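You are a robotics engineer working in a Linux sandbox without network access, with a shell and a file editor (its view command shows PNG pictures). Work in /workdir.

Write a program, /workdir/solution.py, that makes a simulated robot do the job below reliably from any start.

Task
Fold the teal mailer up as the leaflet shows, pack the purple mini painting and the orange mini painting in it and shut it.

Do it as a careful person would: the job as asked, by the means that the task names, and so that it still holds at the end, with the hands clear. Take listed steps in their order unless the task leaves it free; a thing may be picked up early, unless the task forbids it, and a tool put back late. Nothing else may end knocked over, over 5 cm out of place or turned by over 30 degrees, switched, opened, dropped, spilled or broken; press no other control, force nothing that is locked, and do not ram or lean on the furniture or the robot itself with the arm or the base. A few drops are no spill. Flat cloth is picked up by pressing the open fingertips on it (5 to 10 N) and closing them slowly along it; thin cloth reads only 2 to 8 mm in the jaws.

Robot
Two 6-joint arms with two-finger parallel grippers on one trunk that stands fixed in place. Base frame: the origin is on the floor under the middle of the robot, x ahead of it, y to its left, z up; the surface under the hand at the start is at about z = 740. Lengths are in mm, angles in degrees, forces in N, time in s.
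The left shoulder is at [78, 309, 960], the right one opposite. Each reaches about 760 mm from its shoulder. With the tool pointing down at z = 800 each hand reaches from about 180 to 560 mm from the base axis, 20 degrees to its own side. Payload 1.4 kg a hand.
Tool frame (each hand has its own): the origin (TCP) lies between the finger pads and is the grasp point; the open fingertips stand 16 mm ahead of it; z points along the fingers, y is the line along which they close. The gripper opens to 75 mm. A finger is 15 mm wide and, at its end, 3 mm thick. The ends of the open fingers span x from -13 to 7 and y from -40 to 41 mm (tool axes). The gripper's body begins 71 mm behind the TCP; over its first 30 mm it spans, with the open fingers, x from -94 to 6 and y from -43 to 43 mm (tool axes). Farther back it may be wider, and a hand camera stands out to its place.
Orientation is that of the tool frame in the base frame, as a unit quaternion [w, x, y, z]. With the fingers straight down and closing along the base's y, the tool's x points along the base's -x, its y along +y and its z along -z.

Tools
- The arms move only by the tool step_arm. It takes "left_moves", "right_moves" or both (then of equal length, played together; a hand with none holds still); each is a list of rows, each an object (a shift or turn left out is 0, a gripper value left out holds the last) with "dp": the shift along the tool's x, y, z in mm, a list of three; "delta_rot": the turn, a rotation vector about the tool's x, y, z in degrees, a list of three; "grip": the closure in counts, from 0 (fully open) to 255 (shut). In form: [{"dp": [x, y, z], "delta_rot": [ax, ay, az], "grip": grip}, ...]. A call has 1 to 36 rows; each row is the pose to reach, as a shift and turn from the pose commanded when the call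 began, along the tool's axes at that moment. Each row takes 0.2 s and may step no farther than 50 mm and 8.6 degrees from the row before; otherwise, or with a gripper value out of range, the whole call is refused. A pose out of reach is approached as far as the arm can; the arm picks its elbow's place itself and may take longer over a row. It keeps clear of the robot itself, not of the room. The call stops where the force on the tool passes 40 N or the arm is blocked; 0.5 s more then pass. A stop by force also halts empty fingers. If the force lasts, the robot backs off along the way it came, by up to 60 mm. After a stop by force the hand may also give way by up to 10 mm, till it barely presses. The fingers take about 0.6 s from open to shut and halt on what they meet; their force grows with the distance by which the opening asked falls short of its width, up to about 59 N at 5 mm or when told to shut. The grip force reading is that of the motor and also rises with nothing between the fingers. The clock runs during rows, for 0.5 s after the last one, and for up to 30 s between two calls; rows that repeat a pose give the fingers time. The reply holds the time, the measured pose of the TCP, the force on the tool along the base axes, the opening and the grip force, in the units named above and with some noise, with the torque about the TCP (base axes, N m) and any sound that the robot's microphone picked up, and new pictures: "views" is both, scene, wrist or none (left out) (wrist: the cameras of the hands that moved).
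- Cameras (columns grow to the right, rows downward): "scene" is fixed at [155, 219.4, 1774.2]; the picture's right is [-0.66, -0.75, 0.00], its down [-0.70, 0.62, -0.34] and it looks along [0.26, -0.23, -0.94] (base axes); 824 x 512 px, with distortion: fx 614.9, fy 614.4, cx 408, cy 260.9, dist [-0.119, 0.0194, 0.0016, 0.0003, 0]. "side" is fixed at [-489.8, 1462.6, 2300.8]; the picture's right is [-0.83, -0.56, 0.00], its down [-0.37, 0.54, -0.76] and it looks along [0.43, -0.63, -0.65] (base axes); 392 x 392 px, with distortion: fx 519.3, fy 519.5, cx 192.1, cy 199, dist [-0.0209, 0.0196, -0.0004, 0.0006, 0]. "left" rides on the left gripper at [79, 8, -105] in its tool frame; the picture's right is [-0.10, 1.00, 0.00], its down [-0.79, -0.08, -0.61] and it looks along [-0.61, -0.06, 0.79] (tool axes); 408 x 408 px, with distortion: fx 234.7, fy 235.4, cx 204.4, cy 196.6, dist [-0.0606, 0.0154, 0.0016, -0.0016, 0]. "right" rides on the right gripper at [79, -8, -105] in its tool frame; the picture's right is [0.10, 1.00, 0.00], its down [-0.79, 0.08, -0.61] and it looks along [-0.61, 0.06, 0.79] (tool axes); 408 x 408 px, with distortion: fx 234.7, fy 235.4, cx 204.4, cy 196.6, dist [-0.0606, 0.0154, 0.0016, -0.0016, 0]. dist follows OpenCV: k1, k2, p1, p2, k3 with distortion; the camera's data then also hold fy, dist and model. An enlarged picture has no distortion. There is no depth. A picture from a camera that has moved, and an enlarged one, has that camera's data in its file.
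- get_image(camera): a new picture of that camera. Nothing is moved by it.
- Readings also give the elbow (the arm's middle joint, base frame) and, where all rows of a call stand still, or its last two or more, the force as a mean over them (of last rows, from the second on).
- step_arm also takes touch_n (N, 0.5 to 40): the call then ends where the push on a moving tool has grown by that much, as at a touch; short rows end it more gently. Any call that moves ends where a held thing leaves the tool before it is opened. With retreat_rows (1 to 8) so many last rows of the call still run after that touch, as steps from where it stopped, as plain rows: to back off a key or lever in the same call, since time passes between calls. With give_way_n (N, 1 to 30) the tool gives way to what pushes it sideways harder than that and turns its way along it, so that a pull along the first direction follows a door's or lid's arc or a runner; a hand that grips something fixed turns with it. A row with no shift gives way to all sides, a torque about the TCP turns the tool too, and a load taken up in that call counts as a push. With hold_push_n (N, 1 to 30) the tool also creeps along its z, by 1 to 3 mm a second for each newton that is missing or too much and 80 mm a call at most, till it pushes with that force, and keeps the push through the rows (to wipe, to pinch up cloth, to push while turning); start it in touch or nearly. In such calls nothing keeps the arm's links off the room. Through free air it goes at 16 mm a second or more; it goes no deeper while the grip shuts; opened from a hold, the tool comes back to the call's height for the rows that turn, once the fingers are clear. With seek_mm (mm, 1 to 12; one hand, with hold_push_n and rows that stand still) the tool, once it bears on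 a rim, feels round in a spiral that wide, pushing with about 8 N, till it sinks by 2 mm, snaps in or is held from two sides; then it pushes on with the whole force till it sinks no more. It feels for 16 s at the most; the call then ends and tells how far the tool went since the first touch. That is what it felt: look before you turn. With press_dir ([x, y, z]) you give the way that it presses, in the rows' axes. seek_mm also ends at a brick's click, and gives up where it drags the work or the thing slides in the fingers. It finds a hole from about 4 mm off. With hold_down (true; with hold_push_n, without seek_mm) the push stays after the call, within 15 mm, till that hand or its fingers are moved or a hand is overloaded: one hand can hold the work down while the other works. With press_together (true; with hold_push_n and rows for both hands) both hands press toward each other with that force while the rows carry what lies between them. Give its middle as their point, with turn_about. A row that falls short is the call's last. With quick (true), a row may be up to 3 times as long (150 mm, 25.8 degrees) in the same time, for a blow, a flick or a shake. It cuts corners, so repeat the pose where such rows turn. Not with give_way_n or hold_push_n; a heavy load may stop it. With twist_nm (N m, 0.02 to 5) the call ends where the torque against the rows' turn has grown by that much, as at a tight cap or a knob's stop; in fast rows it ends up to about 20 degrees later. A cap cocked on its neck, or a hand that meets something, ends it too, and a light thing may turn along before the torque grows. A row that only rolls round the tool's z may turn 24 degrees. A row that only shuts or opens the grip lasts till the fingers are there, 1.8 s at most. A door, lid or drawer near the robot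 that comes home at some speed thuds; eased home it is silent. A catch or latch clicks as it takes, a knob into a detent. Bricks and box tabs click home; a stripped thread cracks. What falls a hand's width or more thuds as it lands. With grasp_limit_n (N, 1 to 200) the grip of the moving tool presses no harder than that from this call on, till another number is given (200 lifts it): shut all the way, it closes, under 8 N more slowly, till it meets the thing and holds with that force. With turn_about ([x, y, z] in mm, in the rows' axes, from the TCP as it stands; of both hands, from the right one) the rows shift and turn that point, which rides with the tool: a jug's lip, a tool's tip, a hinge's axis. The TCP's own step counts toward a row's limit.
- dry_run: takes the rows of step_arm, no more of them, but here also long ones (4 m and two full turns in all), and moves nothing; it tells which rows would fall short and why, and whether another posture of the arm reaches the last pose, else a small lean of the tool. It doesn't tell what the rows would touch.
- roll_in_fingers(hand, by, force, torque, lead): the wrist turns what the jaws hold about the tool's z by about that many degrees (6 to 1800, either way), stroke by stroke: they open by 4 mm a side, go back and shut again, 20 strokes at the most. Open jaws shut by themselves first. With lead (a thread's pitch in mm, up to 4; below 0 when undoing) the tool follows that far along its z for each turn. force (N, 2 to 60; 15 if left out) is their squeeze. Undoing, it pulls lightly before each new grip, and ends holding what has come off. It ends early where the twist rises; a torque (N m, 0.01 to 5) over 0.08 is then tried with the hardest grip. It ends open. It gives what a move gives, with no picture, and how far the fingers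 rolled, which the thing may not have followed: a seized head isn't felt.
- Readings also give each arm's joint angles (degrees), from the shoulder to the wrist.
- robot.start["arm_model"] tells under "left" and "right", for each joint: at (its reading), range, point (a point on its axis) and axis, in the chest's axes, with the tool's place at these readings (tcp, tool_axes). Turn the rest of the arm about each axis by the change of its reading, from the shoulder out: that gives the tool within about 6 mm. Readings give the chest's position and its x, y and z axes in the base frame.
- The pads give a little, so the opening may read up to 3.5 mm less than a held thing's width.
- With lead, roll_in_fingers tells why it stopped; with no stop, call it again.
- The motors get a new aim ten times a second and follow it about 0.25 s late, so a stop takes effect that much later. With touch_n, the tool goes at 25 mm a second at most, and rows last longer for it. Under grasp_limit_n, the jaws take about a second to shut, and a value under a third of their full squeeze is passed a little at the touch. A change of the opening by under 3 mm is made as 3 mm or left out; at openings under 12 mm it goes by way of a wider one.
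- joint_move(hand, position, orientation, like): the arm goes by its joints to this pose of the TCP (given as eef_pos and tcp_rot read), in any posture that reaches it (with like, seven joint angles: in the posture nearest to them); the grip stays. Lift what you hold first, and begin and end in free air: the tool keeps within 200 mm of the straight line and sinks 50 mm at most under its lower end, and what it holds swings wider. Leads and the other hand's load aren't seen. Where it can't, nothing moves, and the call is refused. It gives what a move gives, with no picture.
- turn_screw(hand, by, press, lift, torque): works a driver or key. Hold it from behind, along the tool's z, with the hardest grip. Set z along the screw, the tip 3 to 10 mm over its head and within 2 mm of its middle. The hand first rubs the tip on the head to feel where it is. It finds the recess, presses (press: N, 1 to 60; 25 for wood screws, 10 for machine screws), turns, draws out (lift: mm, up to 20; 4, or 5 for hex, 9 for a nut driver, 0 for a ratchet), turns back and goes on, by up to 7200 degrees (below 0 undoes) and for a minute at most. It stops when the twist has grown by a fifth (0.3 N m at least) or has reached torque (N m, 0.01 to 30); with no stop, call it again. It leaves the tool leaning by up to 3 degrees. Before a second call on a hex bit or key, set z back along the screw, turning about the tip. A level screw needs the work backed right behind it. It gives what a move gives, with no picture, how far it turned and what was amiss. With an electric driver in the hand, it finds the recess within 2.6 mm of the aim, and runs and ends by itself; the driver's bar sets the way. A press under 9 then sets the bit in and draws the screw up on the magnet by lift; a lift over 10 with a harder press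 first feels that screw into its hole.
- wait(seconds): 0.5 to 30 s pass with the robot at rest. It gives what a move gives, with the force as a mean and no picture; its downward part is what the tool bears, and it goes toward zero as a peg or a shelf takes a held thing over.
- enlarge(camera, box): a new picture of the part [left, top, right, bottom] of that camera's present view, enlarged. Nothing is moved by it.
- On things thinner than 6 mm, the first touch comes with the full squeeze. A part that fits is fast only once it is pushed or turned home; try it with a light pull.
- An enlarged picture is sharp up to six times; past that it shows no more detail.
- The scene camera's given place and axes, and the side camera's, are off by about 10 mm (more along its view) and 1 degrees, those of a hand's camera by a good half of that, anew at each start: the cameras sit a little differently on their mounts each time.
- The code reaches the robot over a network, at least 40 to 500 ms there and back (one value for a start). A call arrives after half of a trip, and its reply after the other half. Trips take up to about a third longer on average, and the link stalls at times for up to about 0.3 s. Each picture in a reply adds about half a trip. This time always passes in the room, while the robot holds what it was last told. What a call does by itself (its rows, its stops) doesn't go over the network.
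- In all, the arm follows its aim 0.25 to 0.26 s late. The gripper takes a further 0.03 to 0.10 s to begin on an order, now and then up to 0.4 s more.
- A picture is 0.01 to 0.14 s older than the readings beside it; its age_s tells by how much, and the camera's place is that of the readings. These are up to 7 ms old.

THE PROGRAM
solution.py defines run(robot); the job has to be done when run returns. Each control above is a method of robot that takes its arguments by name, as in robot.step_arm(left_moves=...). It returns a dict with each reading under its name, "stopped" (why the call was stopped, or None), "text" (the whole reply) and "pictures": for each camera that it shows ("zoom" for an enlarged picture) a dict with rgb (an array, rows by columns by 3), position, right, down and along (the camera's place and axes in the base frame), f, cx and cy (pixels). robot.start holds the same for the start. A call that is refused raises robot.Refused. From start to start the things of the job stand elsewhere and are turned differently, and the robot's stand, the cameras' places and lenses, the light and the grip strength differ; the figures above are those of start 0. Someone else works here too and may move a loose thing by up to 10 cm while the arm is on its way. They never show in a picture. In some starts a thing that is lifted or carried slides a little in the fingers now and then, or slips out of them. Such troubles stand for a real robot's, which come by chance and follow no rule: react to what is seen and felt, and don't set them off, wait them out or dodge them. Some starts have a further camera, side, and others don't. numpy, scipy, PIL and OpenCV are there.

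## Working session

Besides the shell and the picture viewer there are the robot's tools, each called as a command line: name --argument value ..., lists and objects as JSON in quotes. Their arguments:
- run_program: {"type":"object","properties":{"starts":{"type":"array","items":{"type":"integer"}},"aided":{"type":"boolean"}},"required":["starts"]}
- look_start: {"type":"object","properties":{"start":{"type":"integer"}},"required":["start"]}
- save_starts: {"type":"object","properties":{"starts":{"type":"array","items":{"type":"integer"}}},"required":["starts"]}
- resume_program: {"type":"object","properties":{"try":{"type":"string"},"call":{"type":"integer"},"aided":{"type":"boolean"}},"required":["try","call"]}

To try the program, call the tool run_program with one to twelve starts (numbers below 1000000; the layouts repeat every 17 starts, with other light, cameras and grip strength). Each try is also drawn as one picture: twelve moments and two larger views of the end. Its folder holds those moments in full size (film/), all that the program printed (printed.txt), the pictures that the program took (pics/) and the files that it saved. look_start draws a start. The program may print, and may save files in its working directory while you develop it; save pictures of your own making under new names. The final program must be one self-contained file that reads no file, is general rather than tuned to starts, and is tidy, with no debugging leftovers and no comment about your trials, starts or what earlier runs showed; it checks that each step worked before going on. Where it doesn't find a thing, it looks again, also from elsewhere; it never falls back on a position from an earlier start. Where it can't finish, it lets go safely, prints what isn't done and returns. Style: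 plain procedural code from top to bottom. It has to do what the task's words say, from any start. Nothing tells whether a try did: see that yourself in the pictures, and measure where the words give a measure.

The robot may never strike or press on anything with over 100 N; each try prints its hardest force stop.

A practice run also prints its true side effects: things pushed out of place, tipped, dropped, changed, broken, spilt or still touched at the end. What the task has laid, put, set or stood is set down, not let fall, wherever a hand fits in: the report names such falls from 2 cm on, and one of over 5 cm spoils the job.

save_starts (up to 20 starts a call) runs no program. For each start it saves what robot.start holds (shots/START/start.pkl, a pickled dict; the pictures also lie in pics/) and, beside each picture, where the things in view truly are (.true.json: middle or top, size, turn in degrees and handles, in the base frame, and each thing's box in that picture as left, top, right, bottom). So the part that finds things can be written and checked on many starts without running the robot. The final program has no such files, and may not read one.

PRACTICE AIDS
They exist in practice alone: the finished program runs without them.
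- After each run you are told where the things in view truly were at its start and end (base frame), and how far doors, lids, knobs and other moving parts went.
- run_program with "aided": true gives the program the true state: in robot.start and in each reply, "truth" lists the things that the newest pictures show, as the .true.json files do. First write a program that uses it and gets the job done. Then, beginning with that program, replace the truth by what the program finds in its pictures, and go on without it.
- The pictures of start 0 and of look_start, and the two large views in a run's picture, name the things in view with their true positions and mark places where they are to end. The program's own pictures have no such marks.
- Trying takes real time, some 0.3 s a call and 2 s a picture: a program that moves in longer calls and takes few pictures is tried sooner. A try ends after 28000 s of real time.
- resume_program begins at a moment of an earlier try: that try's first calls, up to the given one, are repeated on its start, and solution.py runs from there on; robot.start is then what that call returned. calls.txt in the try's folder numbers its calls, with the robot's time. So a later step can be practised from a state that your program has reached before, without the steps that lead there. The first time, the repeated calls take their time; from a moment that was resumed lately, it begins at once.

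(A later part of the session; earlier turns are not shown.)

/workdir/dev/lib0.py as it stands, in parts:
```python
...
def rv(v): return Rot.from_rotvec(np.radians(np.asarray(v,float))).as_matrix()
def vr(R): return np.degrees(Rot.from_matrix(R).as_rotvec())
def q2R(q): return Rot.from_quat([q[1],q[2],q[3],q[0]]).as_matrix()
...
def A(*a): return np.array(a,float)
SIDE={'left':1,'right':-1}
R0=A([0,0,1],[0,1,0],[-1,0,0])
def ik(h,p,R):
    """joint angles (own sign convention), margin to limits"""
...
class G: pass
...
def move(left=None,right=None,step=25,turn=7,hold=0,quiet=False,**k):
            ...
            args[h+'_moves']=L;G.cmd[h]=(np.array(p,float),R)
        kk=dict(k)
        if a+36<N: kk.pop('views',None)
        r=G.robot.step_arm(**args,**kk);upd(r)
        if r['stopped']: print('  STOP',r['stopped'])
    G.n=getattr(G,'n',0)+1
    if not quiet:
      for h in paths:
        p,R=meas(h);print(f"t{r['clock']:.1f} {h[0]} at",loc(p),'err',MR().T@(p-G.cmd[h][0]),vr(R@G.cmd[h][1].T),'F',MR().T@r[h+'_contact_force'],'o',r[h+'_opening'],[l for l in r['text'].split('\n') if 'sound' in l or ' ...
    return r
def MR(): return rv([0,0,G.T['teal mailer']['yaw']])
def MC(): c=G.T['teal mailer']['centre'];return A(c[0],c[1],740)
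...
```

run_program --starts '[0]' --aided true

```text
start 0: the program ran to its end; ended at 467 s after 321 calls; force stops 0; side effects: none; picture: runs/006_start0/film.png
truly, at the start (base frame, mm): teal mailer middle [412.0, 61.0, 741.0], turned -79.0 degrees; purple mini painting middle [296.0, -256.0, 749.0], turned 50.0 degrees; teal mailer inside top [416.0, 62.0, 743.0], turned -79.0 degrees; orange mini painting middle [457.0, -276.0, 749.0], turned -26.0 degrees; teal mailer right inner wall middle [448.0, -125.0, 741.0], turned to 0.0 degrees (shut 90.0, open 0.0); teal mailer right front ear middle [348.0, -64.0, 741.0], turned to -0.0 degrees (shut 90.0, open 0.0); teal mailer right wall top middle [442.0, -91.0, 741.0], turned to 0.0 degrees (shut 90.0, open 0.0); teal mailer right outer wall middle [435.0, -57.0, 741.0], turned to -0.0 degrees (shut 90.0, open 0.0); teal mailer left inner wall middle [376.0, 246.0, 741.0], turned to 0.0 degrees (shut 90.0, open 0.0); teal mailer right back ear middle [518.0, -30.0, 741.0], turned to 0.0 degrees (shut 90.0, open 0.0); teal mailer front wall middle [326.0, 44.0, 741.0], turned to 0.0 degrees (shut 90.0, open 0.0); teal mailer left wall top middle [382.0, 213.0, 741.0], turned to 0.0 degrees (shut 90.0, open 0.0); teal mailer left outer wall middle [389.0, 179.0, 741.0], turned to -0.0 degrees (shut 90.0, open 0.0); teal mailer back wall middle [498.0, 78.0, 741.0], turned to -0.0 degrees (shut 90.0, open 0.0); teal mailer left back ear middle [476.0, 185.0, 741.0], turned to 0.0 degrees (shut 90.0, open 0.0); teal mailer right lid wing middle [603.0, -4.0, 741.0], turned to 0.0 degrees (shut 90.0, open 0.0)
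truly, at the end (base frame, mm): teal mailer middle [412.0, 61.0, 742.0], turned -79.0 degrees; purple mini painting middle [296.0, -256.0, 749.0], turned 50.0 degrees; teal mailer inside top [416.0, 61.0, 743.0], turned -79.0 degrees; orange mini painting middle [457.0, -276.0, 749.0], turned -26.0 degrees; teal mailer left inner wall middle [375.0, 246.0, 742.0], turned to -0.0 degrees (shut 90.0, open 0.0); teal mailer left wall top middle [382.0, 213.0, 742.0], turned to -0.0 degrees (shut 90.0, open 0.0); teal mailer left outer wall middle [389.0, 178.0, 742.0], turned to -0.0 degrees (shut 90.0, open 0.0); teal mailer left front ear middle [305.0, 152.0, 742.0], turned to -0.0 degrees (shut 90.0, open 0.0); teal mailer left back ear middle [476.0, 185.0, 742.0], turned to 0.0 degrees (shut 90.0, open 0.0); teal mailer right inner wall middle [448.0, -125.0, 742.0], turned to -0.0 degrees (shut 90.0, open 0.0); teal mailer left lid wing middle [564.0, 193.0, 742.0], turned to 0.0 degrees (shut 90.0, open 0.0); teal mailer right wall top middle [442.0, -91.0, 742.0], turned to -0.0 degrees (shut 90.0, open 0.0); teal mailer right front ear middle [348.0, -64.0, 742.0], turned to 0.0 degrees (shut 90.0, open 0.0); teal mailer front wall middle [326.0, 44.0, 742.0], turned to 0.0 degrees (shut 90.0, open 0.0); teal mailer right outer wall middle [435.0, -57.0, 742.0], turned to 0.0 degrees (shut 90.0, open 0.0); teal mailer back wall middle [498.0, 78.0, 742.0], turned to -0.0 degrees (shut 90.0, open 0.0)
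truly, parts that move: teal mailer right inner wall turns from 90 (shut) to 0 (open) degrees: 0 at the start, 0 to 0 on the way, -0 at the end; teal mailer right front ear turns from 90 (shut) to 0 (open) degrees: -0 at the start, -0 to -0 on the way, 0 at the end; teal mailer right wall top turns from 90 (shut) to 0 (open) degrees: 0 at the start, 0 to 0 on the way, -0 at the end; teal mailer right outer wall turns from 90 (shut) to 0 (open) degrees: -0 at the start, -0 to -0 on the way, 0 at the end; teal mailer left inner wall turns from 90 (shut) to 0 (open) degrees: 0 at the start, 0 to 0 on the way, -0 at the end; teal mailer right back ear turns from 90 (shut) to 0 (open) degrees: 0 at the start, 0 to 0 on the way, 0 at the end; teal mailer front wall turns from 90 (shut) to 0 (open) degrees: 0 at the start, 0 to 0 on the way, 0 at the end; teal mailer left wall top turns from 90 (shut) to 0 (open) degrees: 0 at the start, 0 to 0 on the way, -0 at the end
t228.7 r at [145.7 -29.7 151.9] err [-1.5 -1.1  1.9] [ 0.5 -0.3  0.7] F [-0.  -5.5 -1.2] o 74.6 
t232.2 r at [ 433.1 -195.5  196.3] err [ 2.   2.4 -3.7] [-0.5  0.3  0.2] F [1.7 2.9 0.1] o 74.6 
t464.4 l at [-147.9   28.4  151.7] err [-0.6 -0.2  1.7] [ 0.3 -0.7 -0.7] F [ 0.4  0.2 -0.2] o 74.6 
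t467.1 l at [-356.   -40.5  199.7] err [-1.8  4.7 -0.3] [0.8 0.  0. ] F [ 1.   0.5 -0.9] o 74.6
```

```bash
cd /workdir; ls -la runs/006*/ | head -20
```

```text
total 46356
drwxr-xr-x 4 agent agent     4096 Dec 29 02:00 .
drwxr-xr-x 7 agent agent     4096 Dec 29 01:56 ..
-rw-r--r-- 1 agent agent 46006356 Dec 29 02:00 cal.pkl
-rw-r--r-- 1 agent agent     6539 Jan  1  1970 calls.txt
drwxr-xr-x 2 agent agent     4096 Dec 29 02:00 film
-rw-r--r-- 1 agent agent  1420667 Jan  1  1970 film.png
drwxr-xr-x 2 agent agent     4096 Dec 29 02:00 pics
-rw-r--r-- 1 agent agent      391 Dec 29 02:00 printed.txt
-rw-r--r-- 1 agent agent     6541 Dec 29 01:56 solution.py
```

```bash
cd /workdir/dev; cat > rect.py <<'E'
exec(open('lib0.py').read())
out,log,T=pickle.load(open('../runs/006_start0/cal.pkl','rb'))
G.T=T
S=4;xs=np.arange(-245,245,1/S);ys=np.arange(310,-145,-1/S)
X,Y=np.meshgrid(xs,ys);Pw=MC()+np.stack([X,Y,X*0+3],-1)@MR().T
acc=np.zeros(X.shape+(3,),np.float32);w=np.zeros(X.shape,np.float32)
for c in out:
    d=Pw-c['position'];z=d@c['along'];u=(c['cx']+c['f']*(d@c['right'])/z).astype('f4');v=(c['cy']+c['f']*(d@c['down'])/z).astype('f4')
    H,W=c['rgb'].shape[:2];ww=np.clip(np.minimum(np.minimum(u,W-1-u),np.minimum(v,H-1-v))-2,0,None)
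    im=cv2.remap(c['rgb'],u,v,cv2.INTER_CUBIC);m=ww>w;acc[m]=im[m];w[m]=ww[m]
cv2.imwrite('../pics/rect.png',acc[...,::-1])
# friction
np.set_printoptions(precision=2)
for h in('right','left'):
    E=[];D=[];prev=None
    for l in log:
        if l['h']!=h: continue
        qc=ik(h,*l['cmd'])[0];r=l['r'];qm=ik(h,np.array(r[h+'_eef_pos']),q2R(r[h+'_tcp_rot']))[0]
        if prev is not None: E.append(qm-qc);D.append(qm-prev)
        prev=qm
    E=np.array(E);D=np.array(D)
    for j in range(6):
        a=E[D[:,j]>.4,j];b=E[D[:,j]<-.4,j];c=E[abs(D[:,j])<.15,j]
        print(h,j,'pos %.2f+-%.2f neg %.2f+-%.2f still'%(a.mean(),a.std(),b.mean(),b.std()),len(c),c.min() if len(c) else 0,c.max() if len(c) else 0)
E
python3 rect.py
```

```text
right 0 pos -0.23+-0.12 neg 0.18+-0.10 still 16 -0.20508600870716975 0.2960804843339204
right 1 pos -1.08+-0.44 neg 0.94+-0.40 still 18 -1.4068037498582626 1.0231806748973256
right 2 pos -0.23+-0.43 neg 1.06+-0.55 still 3 0.505540476246352 0.895465592197425
right 3 pos -0.86+-0.47 neg 0.47+-0.29 still 4 -0.6202412512286157 0.2920397433200659
right 4 pos -0.57+-0.18 neg 0.54+-0.23 still 9 -0.504525938410346 0.5696374641628479
right 5 pos -0.41+-0.16 neg 0.26+-0.16 still 6 -0.37511690153201727 0.12312800948696179
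left 0 pos -0.39+-0.14 neg 0.21+-0.15 still 16 -0.4708209753385937 0.3037032280369729
left 1 pos -0.83+-0.24 neg 0.82+-0.37 still 22 -0.6101953645291367 1.2074912186387436
left 2 pos -0.39+-0.37 neg 0.74+-0.36 still 6 -0.4835299114800087 0.9867658890272661
left 3 pos -0.41+-0.37 neg 0.52+-0.35 still 1 0.5580621112518322 0.5580621112518322
left 4 pos -0.57+-0.20 neg 0.64+-0.17 still 15 -0.5707438306507022 0.46870975805982695
left 5 pos -0.49+-0.18 neg 0.42+-0.24 still 7 -0.6565566333121353 0.396160911407371[ WARN:0@2.027] global loadsave.cpp:1063 imwrite_ Unsupported depth image for selected encoder is fallbacked to CV_8U.
```

View /workdir/pics/rect.png

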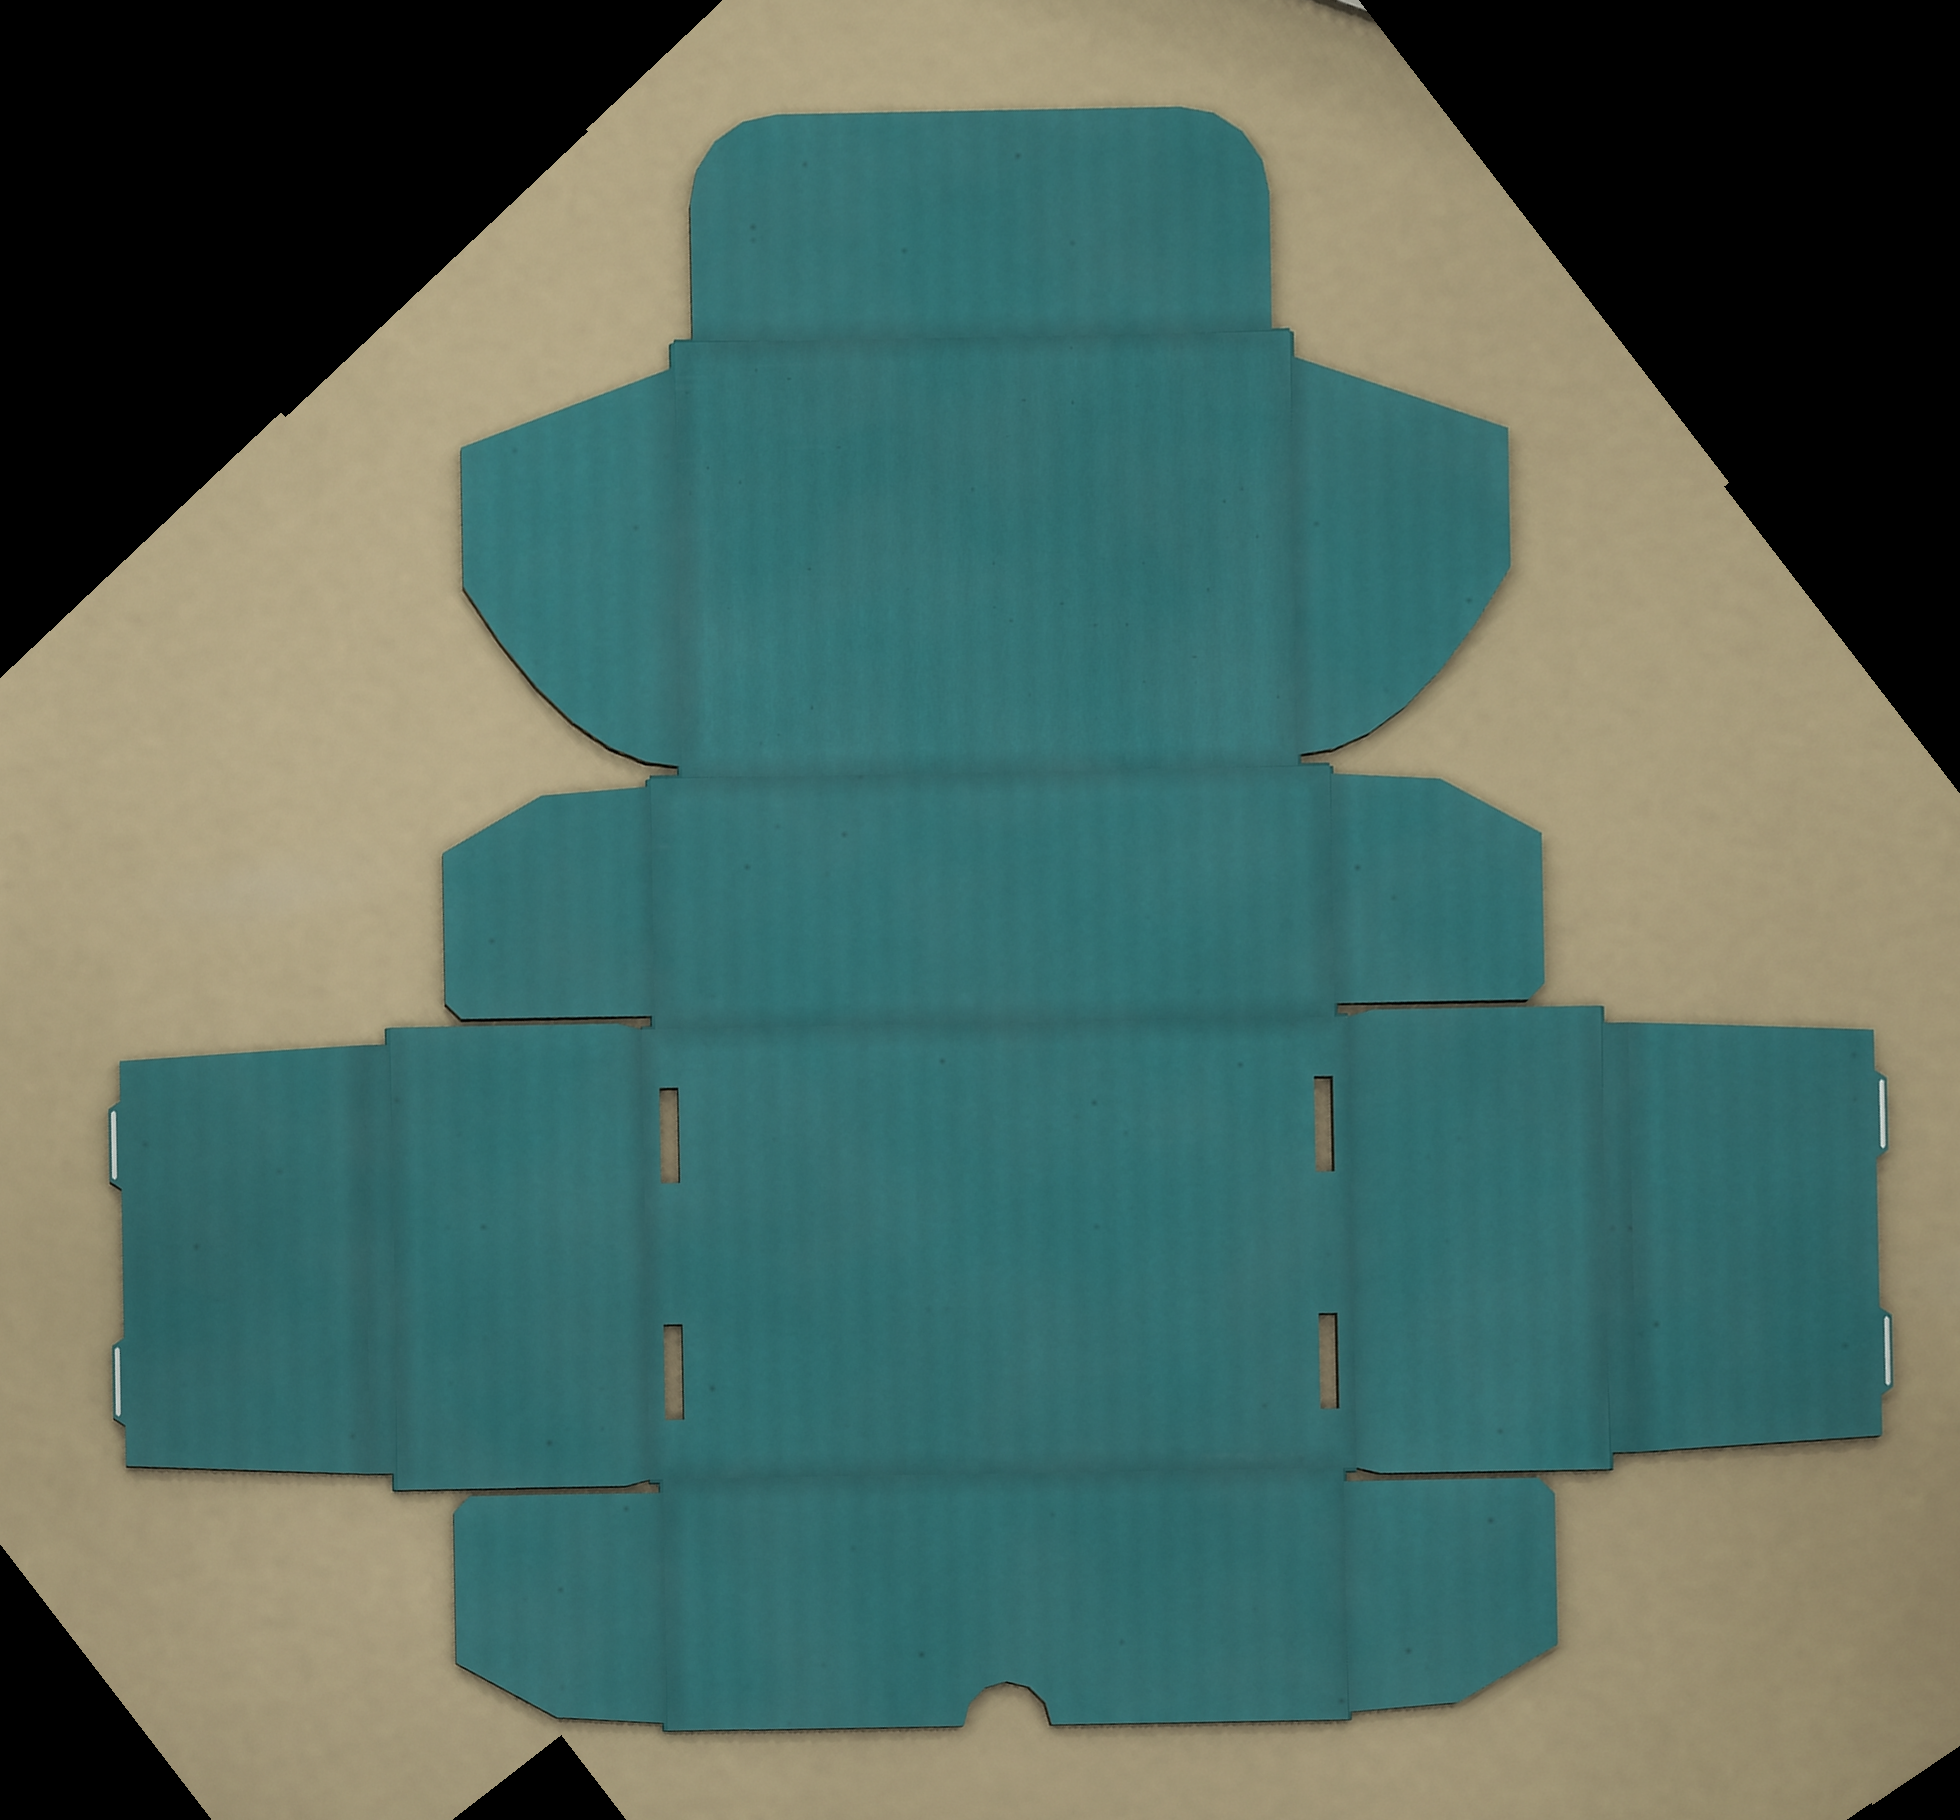

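```bash
cd /workdir/dev; python3 - <<'E'
import numpy as np
np.set_printoptions(precision=1,suppress=True,linewidth=220)
c=np.array([998.75,1248]);a=np.radians(0.98)
def L(ps):
    d=(np.array(ps)-c)/4*[1,-1];return np.round(d@np.array([[np.cos(a),-np.sin(a)],[np.sin(a),np.cos(a)]]),1).tolist()
print('fw',L([(1351,1720),(664,1731),(1051,1724),(1045,1703),(1029,1687),(1007,1682),(985,1688),(969,1704),(964,1726)]))
print('fe',L([(1352,1712),(1456,1703),(1557,1644),(1554,1493),(1539,1478),(1346,1481)]),L([(664,1723),(558,1718),(456,1664),(453,1514),(469,1497),(659,1493)]))
print('ow',L([(1357,1469),(1380,1473),(1612,1469),(1603,1006),(1372,1010),(1349,1014)]),L([(394,1490),(386,1028)]))
print('iw',L([(1613,1453),(1881,1436),(1873,1030),(1604,1023)]),L([(393,1474),(126,1467),(120,1061),(386,1045)]))
print('tab',L([(1880,1307),(1891,1314),(1892,1386),(1881,1393)]))
print('be',L([(1337,1002),(1528,999),(1544,983),(1541,833),(1440,779),(1333,774),(1332,765)]),L([(651,1017),(461,1019),(444,1004),(442,854),(542,796),(646,787),(646,777)]))
print('wing',L([(1301,754),(1334,749),(1370,734),(1406,707),(1441,672),(1476,625),(1510,568),(1508,428),(1294,357),(1293,330)]),L([(678,766),(463,589),(461,448),(669,370),(669,341)]))
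print('tuck',L([(1271,329),(1269,192),(1262,158),(1243,131),(1214,113),(1180,107)]),L([(692,340),(689,208),(696,173),(715,142),(743,122),(778,115)]))
print('slot',L([(1314,1077),(1332,1076),(1334,1170),(1316,1171),(659,1089),(678,1088),(1319,1314),(1339,1408)]))
print('crease',L([(1000,1023),(1000,1475),(1000,768),(1000,336)]))
E
python3 - <<'E'
import json,glob,numpy as np
from collections import defaultdict
D=defaultdict(list)
for s in range(17):
    T={}
    for f in glob.glob(f'/workdir/shots/{s}/pics/*.true.json'):
        for t in json.load(open(f))['things']: T[t['name']]=t
    m=T['teal mailer'];c=np.array(m['centre']);a=np.radians(m['yaw']);R=np.array([[np.cos(a),-np.sin(a),0],[np.sin(a),np.cos(a),0],[0,0,1]])
    for n,t in T.items():
        if 'pivot' in t: D[n].append(np.r_[R.T@(t['pivot']-c),R.T@(t['centre']-c),t['shut_open']])
for n,v in D.items(): print(n,len(v),np.mean(v,0).round(1))
E
```

```text
fw [[86.0, -119.5], [-85.7, -119.3], [11.0, -119.2], [9.6, -113.9], [5.7, -109.9], [0.2, -108.5], [-5.3, -109.9], [-9.4, -113.9], [-10.7, -119.3]]
fe [[86.3, -117.5], [112.4, -115.7], [137.8, -101.4], [137.7, -63.6], [134.1, -59.8], [85.8, -59.7]] [[-85.7, -117.3], [-112.2, -115.6], [-137.4, -101.7], [-137.6, -64.2], [-133.5, -60.0], [-86.0, -59.8]]
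ow [[88.6, -56.8], [94.3, -57.9], [152.3, -57.9], [152.1, 57.9], [94.3, 57.9], [88.6, 57.0]] [[-152.2, -57.9], [-152.2, 57.6]]
iw [[152.7, -53.9], [219.7, -50.8], [219.5, 50.8], [152.3, 53.7]] [[-152.4, -53.9], [-219.1, -51.0], [-218.9, 50.5], [-152.3, 53.4]]
tab [[220.0, -18.5], [222.7, -20.3], [222.7, -38.3], [219.9, -40.0]]
be [[85.6, 60.0], [133.4, 60.0], [137.4, 63.9], [137.3, 101.4], [112.3, 115.3], [85.6, 117.1], [85.4, 119.3]] [[-85.9, 59.2], [-133.4, 59.5], [-137.6, 63.4], [-137.5, 100.9], [-112.2, 114.9], [-86.2, 116.7], [-86.2, 119.2]]
wing [[77.7, 122.2], [85.9, 123.3], [95.0, 126.9], [104.1, 133.5], [113.0, 142.1], [122.0, 153.7], [130.7, 167.8], [130.8, 202.8], [77.6, 221.5], [77.5, 228.2]] [[-78.1, 121.9], [-131.1, 167.0], [-131.0, 202.3], [-78.7, 220.9], [-78.5, 228.1]]
tuck [[72.0, 228.6], [72.1, 262.8], [70.5, 271.3], [65.8, 278.2], [58.7, 282.8], [50.2, 284.4]] [[-72.8, 228.3], [-73.0, 261.3], [-71.1, 270.0], [-66.2, 277.7], [-59.1, 282.6], [-50.3, 284.2]]
slot [[79.5, 41.4], [84.0, 41.6], [84.1, 18.1], [79.6, 17.9], [-84.2, 41.2], [-79.5, 41.4], [79.8, -17.9], [84.4, -41.4]]
crease [[1.3, 56.2], [-0.7, -56.7], [2.4, 120.0], [4.2, 228.0]]
teal mailer right inner wall 10 [ 1.582e+02 -1.000e-01  0.000e+00  1.892e+02  0.000e+00  0.000e+00
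  9.000e+01  0.000e+00]
teal mailer right front ear 13 [ 85.  -88.8   0.  110.  -86.4   0.   90.    0. ]
teal mailer right wall top 11 [ 1.511e+02 -1.000e-01  0.000e+00  1.550e+02  0.000e+00  0.000e+00
  9.000e+01  0.000e+00]
teal mailer right outer wall 14 [8.830e+01 2.000e-01 0.000e+00 1.202e+02 1.000e-01 0.000e+00 9.000e+01
 0.000e+00]
teal mailer left inner wall 13 [-158.    -0.3    0.  -189.1   -0.2    0.    90.     0. ]
teal mailer right back ear 16 [ 84.8  88.9   0.  109.7  86.7   0.   90.    0. ]
teal mailer front wall 17 [  0.1 -56.6   0.    0.2 -87.7   0.   90.    0. ]
teal mailer left wall top 16 [-151.3   -0.2    0.  -154.9   -0.3    0.    90.     0. ]
teal mailer left outer wall 17 [-8.820e+01 -1.000e-01  0.000e+00 -1.199e+02 -1.000e-01  0.000e+00
  9.000e+01  0.000e+00]
teal mailer back wall 16 [-0.1 56.3  0.   0.1 88.2  0.  90.   0. ]
teal mailer left back ear 17 [ -85.    88.7    0.  -109.9   86.5    0.    90.     0. ]
teal mailer right lid wing 5 [ 77.1 172.5   0.  100.2 174.7   0.   90.    0. ]
teal mailer lid 9 [ -0.2 119.5   0.   -0.2 174.5   0.   90.    0. ]
teal mailer tuck flap 4 [-1.000e-01  2.289e+02  0.000e+00 -0.000e+00  2.572e+02  0.000e+00
  9.000e+01  0.000e+00]
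teal mailer left front ear 14 [ -84.9  -88.9    0.  -109.8  -86.8    0.    90.     0. ]
teal mailer left lid wing 6 [ -77.6  172.6    0.  -100.8  174.3    0.    90.     0. ]
```

```bash
cd /workdir/dev; cat > pnp.py <<'E'
exec(open('lib0.py').read())
from scipy.optimize import least_squares
half=[(0,-108.5),(5.5,-109.9),(9.5,-113.9),(10.9,-119.3),(85.8,-119.3),(85.8,-117.3),(112.3,-115.4),(137.6,-101.4),(137.6,-63.8),(133.6,-59.8),(85.8,-59.8),(85.8,-57),(88.6,-57),(94.3,-57.9),(152.2,-57.9),(152.2,-53.7),(219.4,-50.8),(219.4,-40),(222.5,-38.3),(222.5,-20.3),(219.4,-18.5)]
half+=[(x,-y) for x,y in half[4:][::-1]]+[(77.8,119.3),(77.8,122.1),(85.9,123.3),(95,126.9),(104.1,133.5),(113,142.1),(122,153.7),(130.9,167.4),(130.9,202.5),(78,221.2),(78,228.2),(72.5,228.4),(72.5,262),(70.8,270.6),(66,278),(58.9,282.7),(50.2,284.3),(0,284.3)]
OUT=A(*(half+[(-x,y) for x,y in half[::-1][1:-1]]))
loops=[OUT]+[A((sx*84.1,sy*17.9),(sx*79.5,sy*17.9),(sx*79.5,sy*41.4),(sx*84.1,sy*41.4))[::int(sx*sy)] for sx in(1,-1) for sy in(1,-1)]
pts=[];nrm=[]
for L in loops:
    for a,b in zip(L,np.roll(L,-1,0)):
        l=np.linalg.norm(b-a)
        if l<6: continue
        t=(b-a)/l
        for s in np.linspace(2,l-2,max(1,int(l/3))): pts.append([*(a+t*s),3]);nrm.append([t[1],-t[0],0])
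pts=A(*pts);nrm=A(*nrm)
def proj(c,X,Rc,pc):
    d=(X-pc)@Rc;z=np.maximum(d[:,2],1e-3);x=d[:,0]/z;y=d[:,1]/z
    k1,k2,p1,p2,_=c.get('dist',[0]*5);r2=np.minimum(x*x+y*y,3);f=1+k1*r2+k2*r2*r2
    return np.stack([c['cx']+c['f']*(x*f+2*p1*x*y+p2*(r2+2*x*x)),c['cy']+c.get('fy',c['f'])*(y*f+p1*(r2+2*y*y)+2*p2*x*y)],1)
def samp(im,uv): return cv2.remap(im,uv[...,0].astype('f4'),uv[...,1].astype('f4'),cv2.INTER_LINEAR,borderValue=np.nan)
def fit(c,X,N,Rc,pc,ranges=(30,20,12,6,3,3)):
    rgb=c['rgb'].astype('f4');t=(rgb[...,1]-rgb[...,0])/(rgb[...,1]+rgb[...,0]+20);red=rgb[...,0]
    for rg in ranges:
        vis=((pc-X)*N).sum(1)>0
        Xs=X-vis[:,None]*A(0,0,3)
        uv=proj(c,Xs,Rc,pc);tg=proj(c,Xs+np.cross([0,0,1],N),Rc,pc)-uv;n=np.stack([tg[:,1],-tg[:,0]],1);n/=np.linalg.norm(n,axis=1)[:,None]+1e-9
        n*=np.sign(((proj(c,Xs+N,Rc,pc)-uv)*n).sum(1))[:,None]
        s=np.arange(-rg-3,rg+3.1,.5);Q=uv[:,None]+n[:,None]*s[None,:,None]
        T=samp(t,Q);Rr=samp(red,Q);g=(Rr[:,8:-4]-Rr[:,4:-8]);ok=(T[:,:-12]>.12)&(T[:,12:]<-.02)&(Rr[:,12:]>80)
        g=np.nan_to_num(np.where(ok,g,0));i=np.clip(g.argmax(1),1,g.shape[1]-2);k=np.arange(len(g));good=(g[k,i]>20)&(((Xs-pc)@Rc)[:,2]>20)
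        den=g[k,i-1]-2*g[k,i]+g[k,i+1];off=s[6:-6][i]+np.clip(.25*(g[k,i-1]-g[k,i+1])/(den-1e-6),-.3,.3)
        if good.sum()<40: return None
        tgt=(uv+n*off[:,None])[good];Xg=Xs[good];ng=n[good]
        f=lambda x:((proj(c,Xg,rv(x[:3])@Rc,pc+x[3:])-tgt)*ng).sum(1)
        r=least_squares(lambda x:np.r_[f(x),x*.02],np.zeros(6),loss='cauchy',f_scale=rg/6,max_nfev=20)
        Rc=rv(r.x[:3])@Rc;pc=pc+r.x[3:]
    res=f(r.x*0);cov=np.linalg.inv(r.jac.T@r.jac)
    return Rc,pc,good.sum(),np.median(abs(res)),np.sqrt(np.diag(cov))
if __name__=='__main__':
    out,log,T=pickle.load(open('../runs/006_start0/cal.pkl','rb'));G.T=T;G.T['teal mailer']['yaw']=-79
    X=MC()+pts@MR().T;N=nrm@MR().T;res=[]
    for l in log:
        h=l['h'];r=l['r'];c=r.get('pictures',{}).get(h)
        if c is None: continue
        Rc=np.column_stack([c['right'],c['down'],c['along']]);u,_,v=np.linalg.svd(Rc);Rc=u@v
        o=fit(c,X,N,Rc,c['position'])
        if o is None or o[3]>.35 or o[4][3:].max()>1.5: continue
        p=np.array(r[h+'_eef_pos']);R=q2R(r[h+'_tcp_rot']);dR=o[0]@Rc.T
        tip=o[1]+dR@(p-c['position'])
        q=ik(h,p,R)[0]
        print(h[0],q.round(0),'n',o[2],round(o[3],2),'rot tool',R.T@vr(dR),'cam',R.T@(o[1]-c['position']),'tcp',R.T@(tip-p),'world',vr(dR),tip-p)
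        res.append(dict(h=h,p=p,R=R,q=q,Rc=Rc,pc=c['position'],Rt=o[0],pt=o[1],cmd=l['cmd']))
    pickle.dump(res,open('pnp.pkl','wb'))
E
timeout 500 python3 pnp.py | awk 'NR%2==1'
```

```text
r [ 33.  68. -47.  39.  18.  19.] n 181 0.14 rot tool [0.5 0.8 0.5] cam [-4.2  0.9 -5.5] tcp [-2.8 -0.7 -4.4] world [-0.6  0.8 -0.3] [ 1.7 -2.2  4.4]
r [ 51.  38.   5.  26. -26.  12.] n 250 0.11 rot tool [-0.1  1.  -0.3] cam [-3.1  2.3 -5. ] tcp [-1.2  2.9 -3.7] world [-0.6  0.9  0. ] [-2.5  3.2  2.7]
r [ 53.  55. -31.  48. -10.  96.] n 217 0.12 rot tool [ 0.8 -0.   0.1] cam [-7.2  3.7 -1.6] tcp [-7.2  2.2 -1.5] world [-0.5  0.6 -0.2] [ 5.9 -3.9  3. ]
r [ 48.  64. -33.  75. -32. -38.] n 189 0.16 rot tool [-0.2  0.4  0.5] cam [-3.5  2.4 -1.5] tcp [-2.8  2.1 -0.9] world [-0.3 -0.1 -0.6] [-2.1  2.7 -1.2]
r [ 32.  21.  29.   8.  16. -44.] n 365 0.09 rot tool [-0.4  0.7  0.2] cam [-1.4  1.9 -5.8] tcp [-0.3  2.3 -4.9] world [-0.5  0.6 -0.1] [-3.6 -1.7  3.7]
r [ 44.  55. -40.  49.   4.  65.] n 211 0.09 rot tool [0.8 0.4 0.2] cam [-7.2  2.5 -3.4] tcp [-6.4  0.8 -2.7] world [-0.6  0.8 -0.1] [ 5.4 -2.6  3.6]
r [ 64.  47. -14.  28. -15. -64.] n 181 0.11 rot tool [-0.8  0.7 -0.1] cam [-0.6  4.  -1.4] tcp [ 0.7  5.7 -0.5] world [-1.   0.3 -0.3] [-3.8 -3.4 -2.6]
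r [ 25.  20.  34.  22.  30. -90.] n 240 0.09 rot tool [-0.3  0.4  0.1] cam [-3.1  3.5 -5.8] tcp [-2.3  4.  -5.3] world [-0.5  0.1  0. ] [-4.6 -2.9  4.5]
r [ 31.  63. -51.  77.  -4. -41.] n 344 0.16 rot tool [-0.4  0.7 -0. ] cam [-4.5  2.9 -4.2] tcp [-3.3  3.6 -3.3] world [-0.6  0.6 -0. ] [-2.6  4.4  2.9]
r [34. 34.  4. 20. 14.  7.] n 293 0.17 rot tool [0.2 0.9 0.3] cam [-3.8  0.  -5.2] tcp [-2.1 -0.7 -3.9] world [-0.6  0.8 -0. ] [ 0.8 -1.6  4.1]
r [ 61.  63. -41.  74. -16.  39.] n 235 0.13 rot tool [0.1 0.6 0.3] cam [-6.9  2.6 -2. ] tcp [-5.8  1.9 -1.1] world [-0.3  0.4 -0.5] [4.4 4.2 1.1]
r [57. 47.  0.  6.  2. 45.] n 192 0.14 rot tool [ 0.7  0.8 -0.1] cam [-5.6 -1.8 -4.2] tcp [-4.2 -2.9 -3. ] world [-0.9  0.5  0.2] [ 3.7 -3.6  2.8]
r [ 53.  22.  39.  -9.  -9. -31.] n 308 0.12 rot tool [-0.3  0.8 -0.3] cam [-2.4  2.1 -5.1] tcp [-0.8  3.1 -4. ] world [-0.8  0.4  0. ] [-4.6 -0.1  2.2]
r [ 43.  56. -24.  79. -17. -33.] n 113 0.13 rot tool [-0.2  0.5  0.3] cam [-4.8  1.9 -4.4] tcp [-4.   1.9 -3.8] world [-0.4  0.1 -0.4] [-0.9  5.6  1.5]
r [ 39.  37.   8.   5.   9. -19.] n 271 0.14 rot tool [-0.3  1.  -0.1] cam [-2.   2.1 -4.9] tcp [-0.2  2.7 -3.6] world [-0.8  0.6  0.1] [-3.6 -0.3  2.6]
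l [-28.  31.  14.  27.  17.  82.] n 232 0.16 rot tool [0.7 0.2 0.9] cam [-0.5 -2.4 12.8] tcp [ 0.1 -4.9 13. ] world [ 0.7  0.7 -0.5] [  0.8   3.3 -13.5]
l [-18.  44.  -8.  68.  -3.  39.] n 321 0.15 rot tool [0.2 0.8 0.6] cam [-3.1  0.6 10.1] tcp [-1.6 -0.5 11.1] world [ 0.4  0.6 -0.7] [ -2.1  -1.4 -10.9]
l [-25.  46. -12.  66.   6. -31.] n 236 0.12 rot tool [0.1 0.7 0.6] cam [-4.6 -0.4 10.3] tcp [-3.3 -1.5 11.2] world [-0.3  0.8 -0.5] [  2.2   0.8 -11.5]
l [-39.  17.  40.  -8.  -9.  36.] n 212 0.11 rot tool [0.6 1.1 0.7] cam [ 1.2 -1.5 10. ] tcp [ 3.4 -3.6 11.5] world [ 1.3  0.5 -0.5] [  1.2  -4.5 -11.6]
l [-38.  -7.  66.   3. -10.  90.] n 219 0.09 rot tool [0.8 0.7 0.7] cam [ 1.3 -3.2  9.7] tcp [ 2.8 -5.7 10.6] world [ 1.3 -0.1 -0.4] [  0.7   0.6 -12.3]
l [-20.  29.  19.  25. -30.  11.] n 250 0.14 rot tool [0.3 0.9 0.5] cam [-0.6 -0.6 10.4] tcp [ 1.2 -1.7 11.6] world [ 0.4  0.5 -0.9] [-1.2 -7.  -9.4]
l [-24.  11.  32.  28.  -9. -68.] n 334 0.13 rot tool [-0.3  0.8  0.7] cam [-4.1 -0.7 10. ] tcp [-2.6 -1.1 11.1] world [-0.1  0.5 -0.9] [  5.2  -2.  -10. ]
l [-30.  58. -22.  78. -29. -64.] n 220 0.11 rot tool [-0.1  0.2  0.4] cam [-4.1 -2.7 10.2] tcp [-3.6 -3.2 10.5] world [-0.3  0.1 -0.4] [ -1.8  -3.1 -11. ]
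l [-21.  37.  -4.  44.  28. -56.] n 166 0.1 rot tool [0.  1.  0.6] cam [-4.4 -0.2 11.6] tcp [-2.5 -1.  13. ] world [-0.4  1.  -0.4] [  7.    5.3 -10. ]
l [-25.  30.  15.  43. -26.  -2.] n 205 0.14 rot tool [-0.   1.1  0.4] cam [-2.2  0.2  9. ] tcp [ 0.  -0.4 10.5] world [ 0.3  0.8 -0.9] [-1.8 -4.7 -9.2]
l [-30.  56. -41.  62. -23.  11.] n 194 0.14 rot tool [0.4 1.2 0.3] cam [-1.3  2.9 10. ] tcp [ 0.9  1.7 11.6] world [ 0.5  0.9 -0.8] [  0.5  -3.6 -11.2]
l [-21.  14.  46.  14. -29.  67.] n 207 0.13 rot tool [0.6 0.7 0.5] cam [ 0.7 -1.3  9.2] tcp [ 2.1 -3.  10.1] world [ 0.8  0.2 -0.7] [-2.5 -3.6 -9.9]
l [-46.  10.  51.  12.  24.  10.] n 331 0.14 rot tool [0.3 0.9 0.4] cam [ 0.6  1.7 12. ] tcp [ 2.3  0.6 13.2] world [ 0.7  0.8 -0.1] [  5.3   3.5 -11.8]
```

```bash
cd /workdir/dev; cat >> lib0.py <<'E'
def fk(h,q):
    psi,q2,q4,q5,t6,t7=q;Z=rv([0,0,psi]);o=A(60,300*SIDE[h],960)
    p1=o+Z@A(20,0,0);R2=Z@rv([0,q2,0]);p2=p1+R2@A(0,0,264);R3=R2@rv([0,q4,0]);p3=p2+R3@A(245,0,60)
    R4=R3@rv([0,q5,0]);W=p3+R4@A(74.05,0,0);R5=R4@rv([0,0,t6]);R=R5@rv([t7,0,0])@R0
    p=W+R@A(44.05,0,166.25)
    ax=A([0,0,1],Z[:,1],Z[:,1],Z[:,1],R4[:,2],R5[:,0]);pt=A(o,p1,p2,p3,W,W)
    return p,R,np.vstack([np.cross(ax,p-pt).T/1000,ax.T]),pt
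E
cat > stiff.py <<'E'
exec(open('lib0.py').read())
out,log,T=pickle.load(open('../runs/006_start0/cal.pkl','rb'))
for l in log: l['r'].pop('pictures',None)
pickle.dump(log,open('log0.pkl','wb'))
np.set_printoptions(precision=2)
for h in('right','left'):
    E=[];Tq=[];Q=[];D=[];prev=None
    for l in log:
        if l['h']!=h: continue
        qc=ik(h,*l['cmd'])[0];r=l['r'];qm=ik(h,np.array(r[h+'_eef_pos']),q2R(r[h+'_tcp_rot']))[0]
        p,R,J,_=fk(h,qm);assert np.linalg.norm(p-r[h+'_eef_pos'])<.1
        if prev is not None: E.append(qc-qm);Tq.append(J.T@np.r_[r[h+'_contact_force'],r[h+'_ft_torque']]);Q.append(qm);D.append(qm-prev)
        prev=qm
    E=np.array(E);Tq=np.array(Tq);Q=np.array(Q);D=np.array(D)
    for j in range(6):
        k=np.polyfit(np.radians(E[:,j]),Tq[:,j],1);print(h,j,k,np.corrcoef(E[:,j],Tq[:,j])[0,1].round(2),Tq[:,j].std().round(2))
    import matplotlib;matplotlib.use('Agg');import matplotlib.pyplot as plt
    if h=='right': f,ax=plt.subplots(4,3,figsize=(15,12));ax=ax.ravel()
    for j in range(6):
        a=ax[j+(6 if h=='left' else 0)];a.scatter(np.sign(D[:,j])*abs(D[:,j])**.5,E[:,j],c=Q[:,1],s=12);a.grid();a.set_title(f'{h}{j}')
plt.tight_layout();plt.savefig('../pics/m.png',dpi=80)
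E
python3 stiff.py
```

```text
right 0 [-37.71   0.02] -0.28 0.52
right 1 [19.77  0.25] 0.47 0.76
right 2 [-87.13  -0.44] -0.74 1.63
right 3 [67.64 -0.14] 0.72 1.24
right 4 [-1.79  0.02] -0.11 0.16
right 5 [-5.75  0.01] -0.2 0.18Traceback (most recent call last):
  File "/workdir/dev/stiff.py", line 17, in <module>
    import matplotlib;matplotlib.use('Agg');import matplotlib.pyplot as plt
    ^^^^^^^^^^^^^^^^^
ModuleNotFoundError: No module named 'matplotlib'
```

```bash
cd /workdir/dev; cat > plot.py <<'E'
import numpy as np,cv2
def scat(x,y,c=None,title='',w=400,h=260):
    im=np.full((h,w,3),255,'u1');x=np.asarray(x,float);y=np.asarray(y,float)
    x0,x1,y0,y1=x.min(),x.max()+1e-9,y.min(),y.max()+1e-9
    U=lambda v:int(10+(v-x0)/(x1-x0)*(w-20));W=lambda v:int(h-10-(v-y0)/(y1-y0)*(h-30))
    cv2.line(im,(0,W(0)),(w,W(0)),(200,200,200));cv2.line(im,(U(0),0),(U(0),h),(200,200,200))
    c=np.zeros(len(x)) if c is None else (c-c.min())/(np.ptp(c)+1e-9)
    for a,b,k in zip(x,y,c): cv2.circle(im,(U(a),W(b)),2,(int(255*(1-k)),0,int(255*k)),-1)
    cv2.putText(im,f'{title} x {x0:.1f}..{x1:.1f} y {y0:.2f}..{y1:.2f}',(3,14),0,.45,(0,0,0));cv2.rectangle(im,(0,0),(w-1,h-1),(0,0,0))
    return im
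def grid(ims,cols,out='/workdir/pics/m.png'):
    ims=list(ims)
    while len(ims)%cols: ims.append(ims[0]*0)
    cv2.imwrite(out,np.vstack([np.hstack(ims[i:i+cols]) for i in range(0,len(ims),cols)]))
E
cat > stiff.py <<'E'
exec(open('lib0.py').read())
from plot import *
log=pickle.load(open('log0.pkl','rb'));ims=[]
for h in('right','left'):
    E=[];Q=[];D=[];prev=None;H=[]
    for l in log:
        if l['h']!=h: continue
        qc=ik(h,*l['cmd'])[0];r=l['r'];qm=ik(h,np.array(r[h+'_eef_pos']),q2R(r[h+'_tcp_rot']))[0]
        if prev is not None: E.append(qc-qm);Q.append(qm);D.append(qm-prev);pt=fk(h,qm)[3];H.append(np.hypot(*(pt[4]-pt[0])[:2]))
        prev=qm
    E=np.array(E);Q=np.array(Q);D=np.array(D)
    for j in range(6): ims.append(scat(np.sign(D[:,j])*abs(D[:,j])**.5,E[:,j],np.array(H),f'{h}{j}'))
grid(ims,3)
E
python3 stiff.py
```

```text
(no output)
```

View /workdir/pics/m.png

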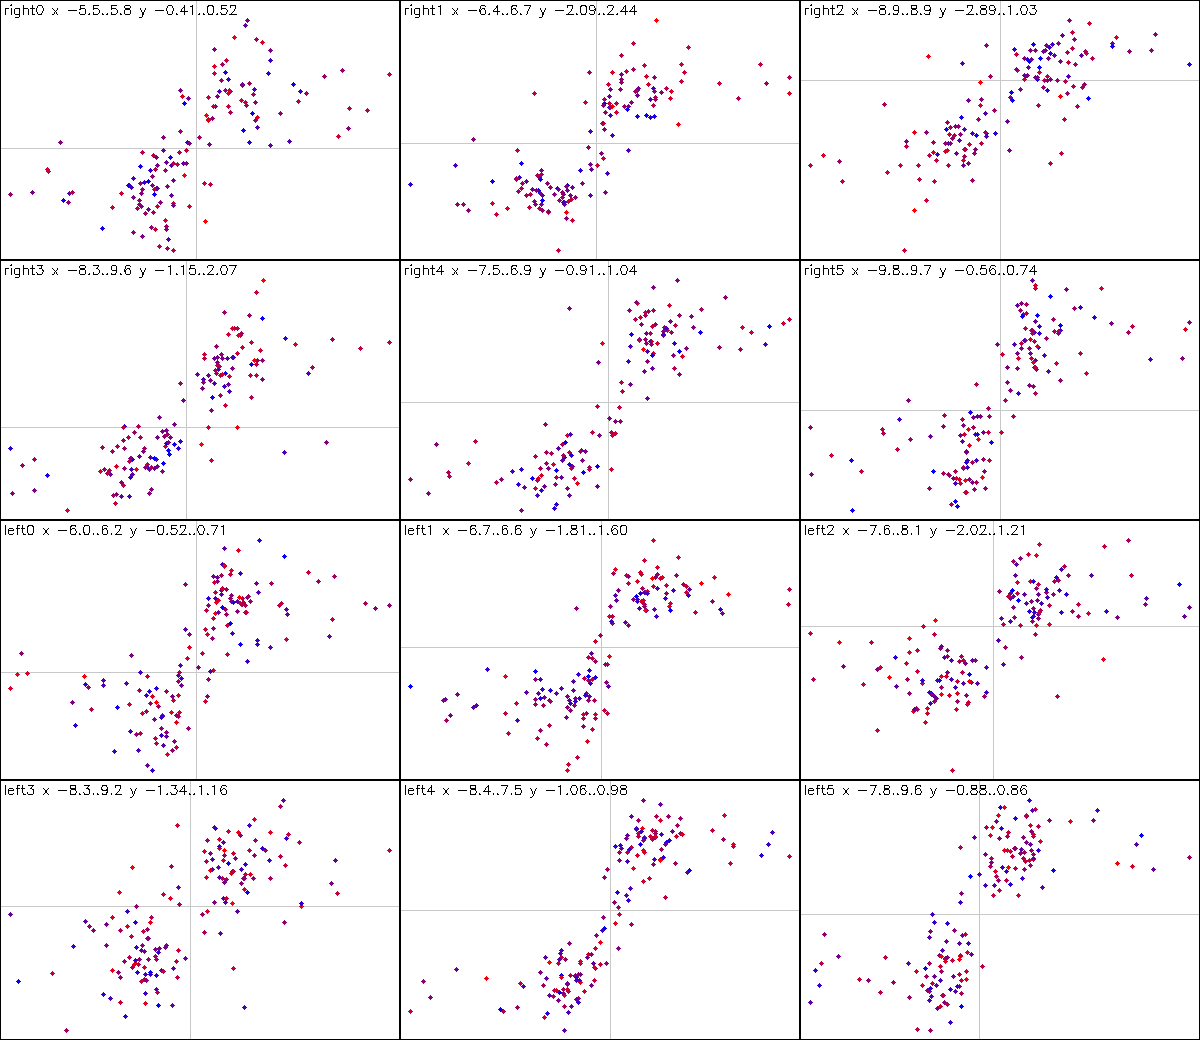

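```bash
cd /workdir/dev; cat > stiff.py <<'E'
exec(open('lib0.py').read())
from plot import *
from scipy.optimize import least_squares
np.set_printoptions(precision=2)
log=pickle.load(open('log0.pkl','rb'));ims=[]
for h in('right','left'):
    L=[l for l in log if l['h']==h]
    Q=A(*[ik(h,np.array(l['r'][h+'_eef_pos']),q2R(l['r'][h+'_tcp_rot']))[0] for l in L]);D=np.diff(Q,axis=0,prepend=Q[:1]);W=abs(D)>.3
    def g(q):
        p,R,J,pt=fk(h,q);rad=A(np.cos(np.radians(q[0])),np.sin(np.radians(q[0])),0)
        c=p+R@A(-44,0,-110);ax=J[3:].T
        return A(*[ax[j]@np.cross(c-pt[j],[0,0,-1]) for j in range(6)])/300
    Gq=A(*[g(q) for q in Q])
    def f(x):
        Ra=rv(x[:3]);c0=A(350,0,950)
        E=A(*[ik(h,Ra@(l['cmd'][0]-c0)+c0+x[3:6],Ra@l['cmd'][1])[0] for l in L])-Q
        return (E-np.sign(D)*x[6:12]-Gq*x[12:18])*W
    r=least_squares(lambda x:np.r_[f(x).ravel(),x*.01],np.zeros(18),loss='soft_l1',f_scale=.2);R=f(r.x);print(h,r.x,R.std(0))
    for j in range(6): ims.append(scat(np.arange(len(R))[W[:,j]],R[W[:,j],j],np.sign(D[W[:,j],j]),f'{h}{j}'))
grid(ims,3)
E
python3 stiff.py
```

```text
right [ 0.05 -0.1   0.06 -0.29 -0.63  0.5   0.21  0.99  0.64  0.67  0.57  0.34  0.   -0.14 -0.13  0.34 -0.03  0.43] [0.1  0.37 0.46 0.38 0.19 0.15]
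left [ 0.08  0.09 -0.07 -0.83 -0.21 -0.45  0.3   0.81  0.55  0.48  0.61  0.46  0.   -0.01 -0.1  -0.01  0.   -0.29] [0.13 0.27 0.36 0.37 0.17 0.2 ]
```

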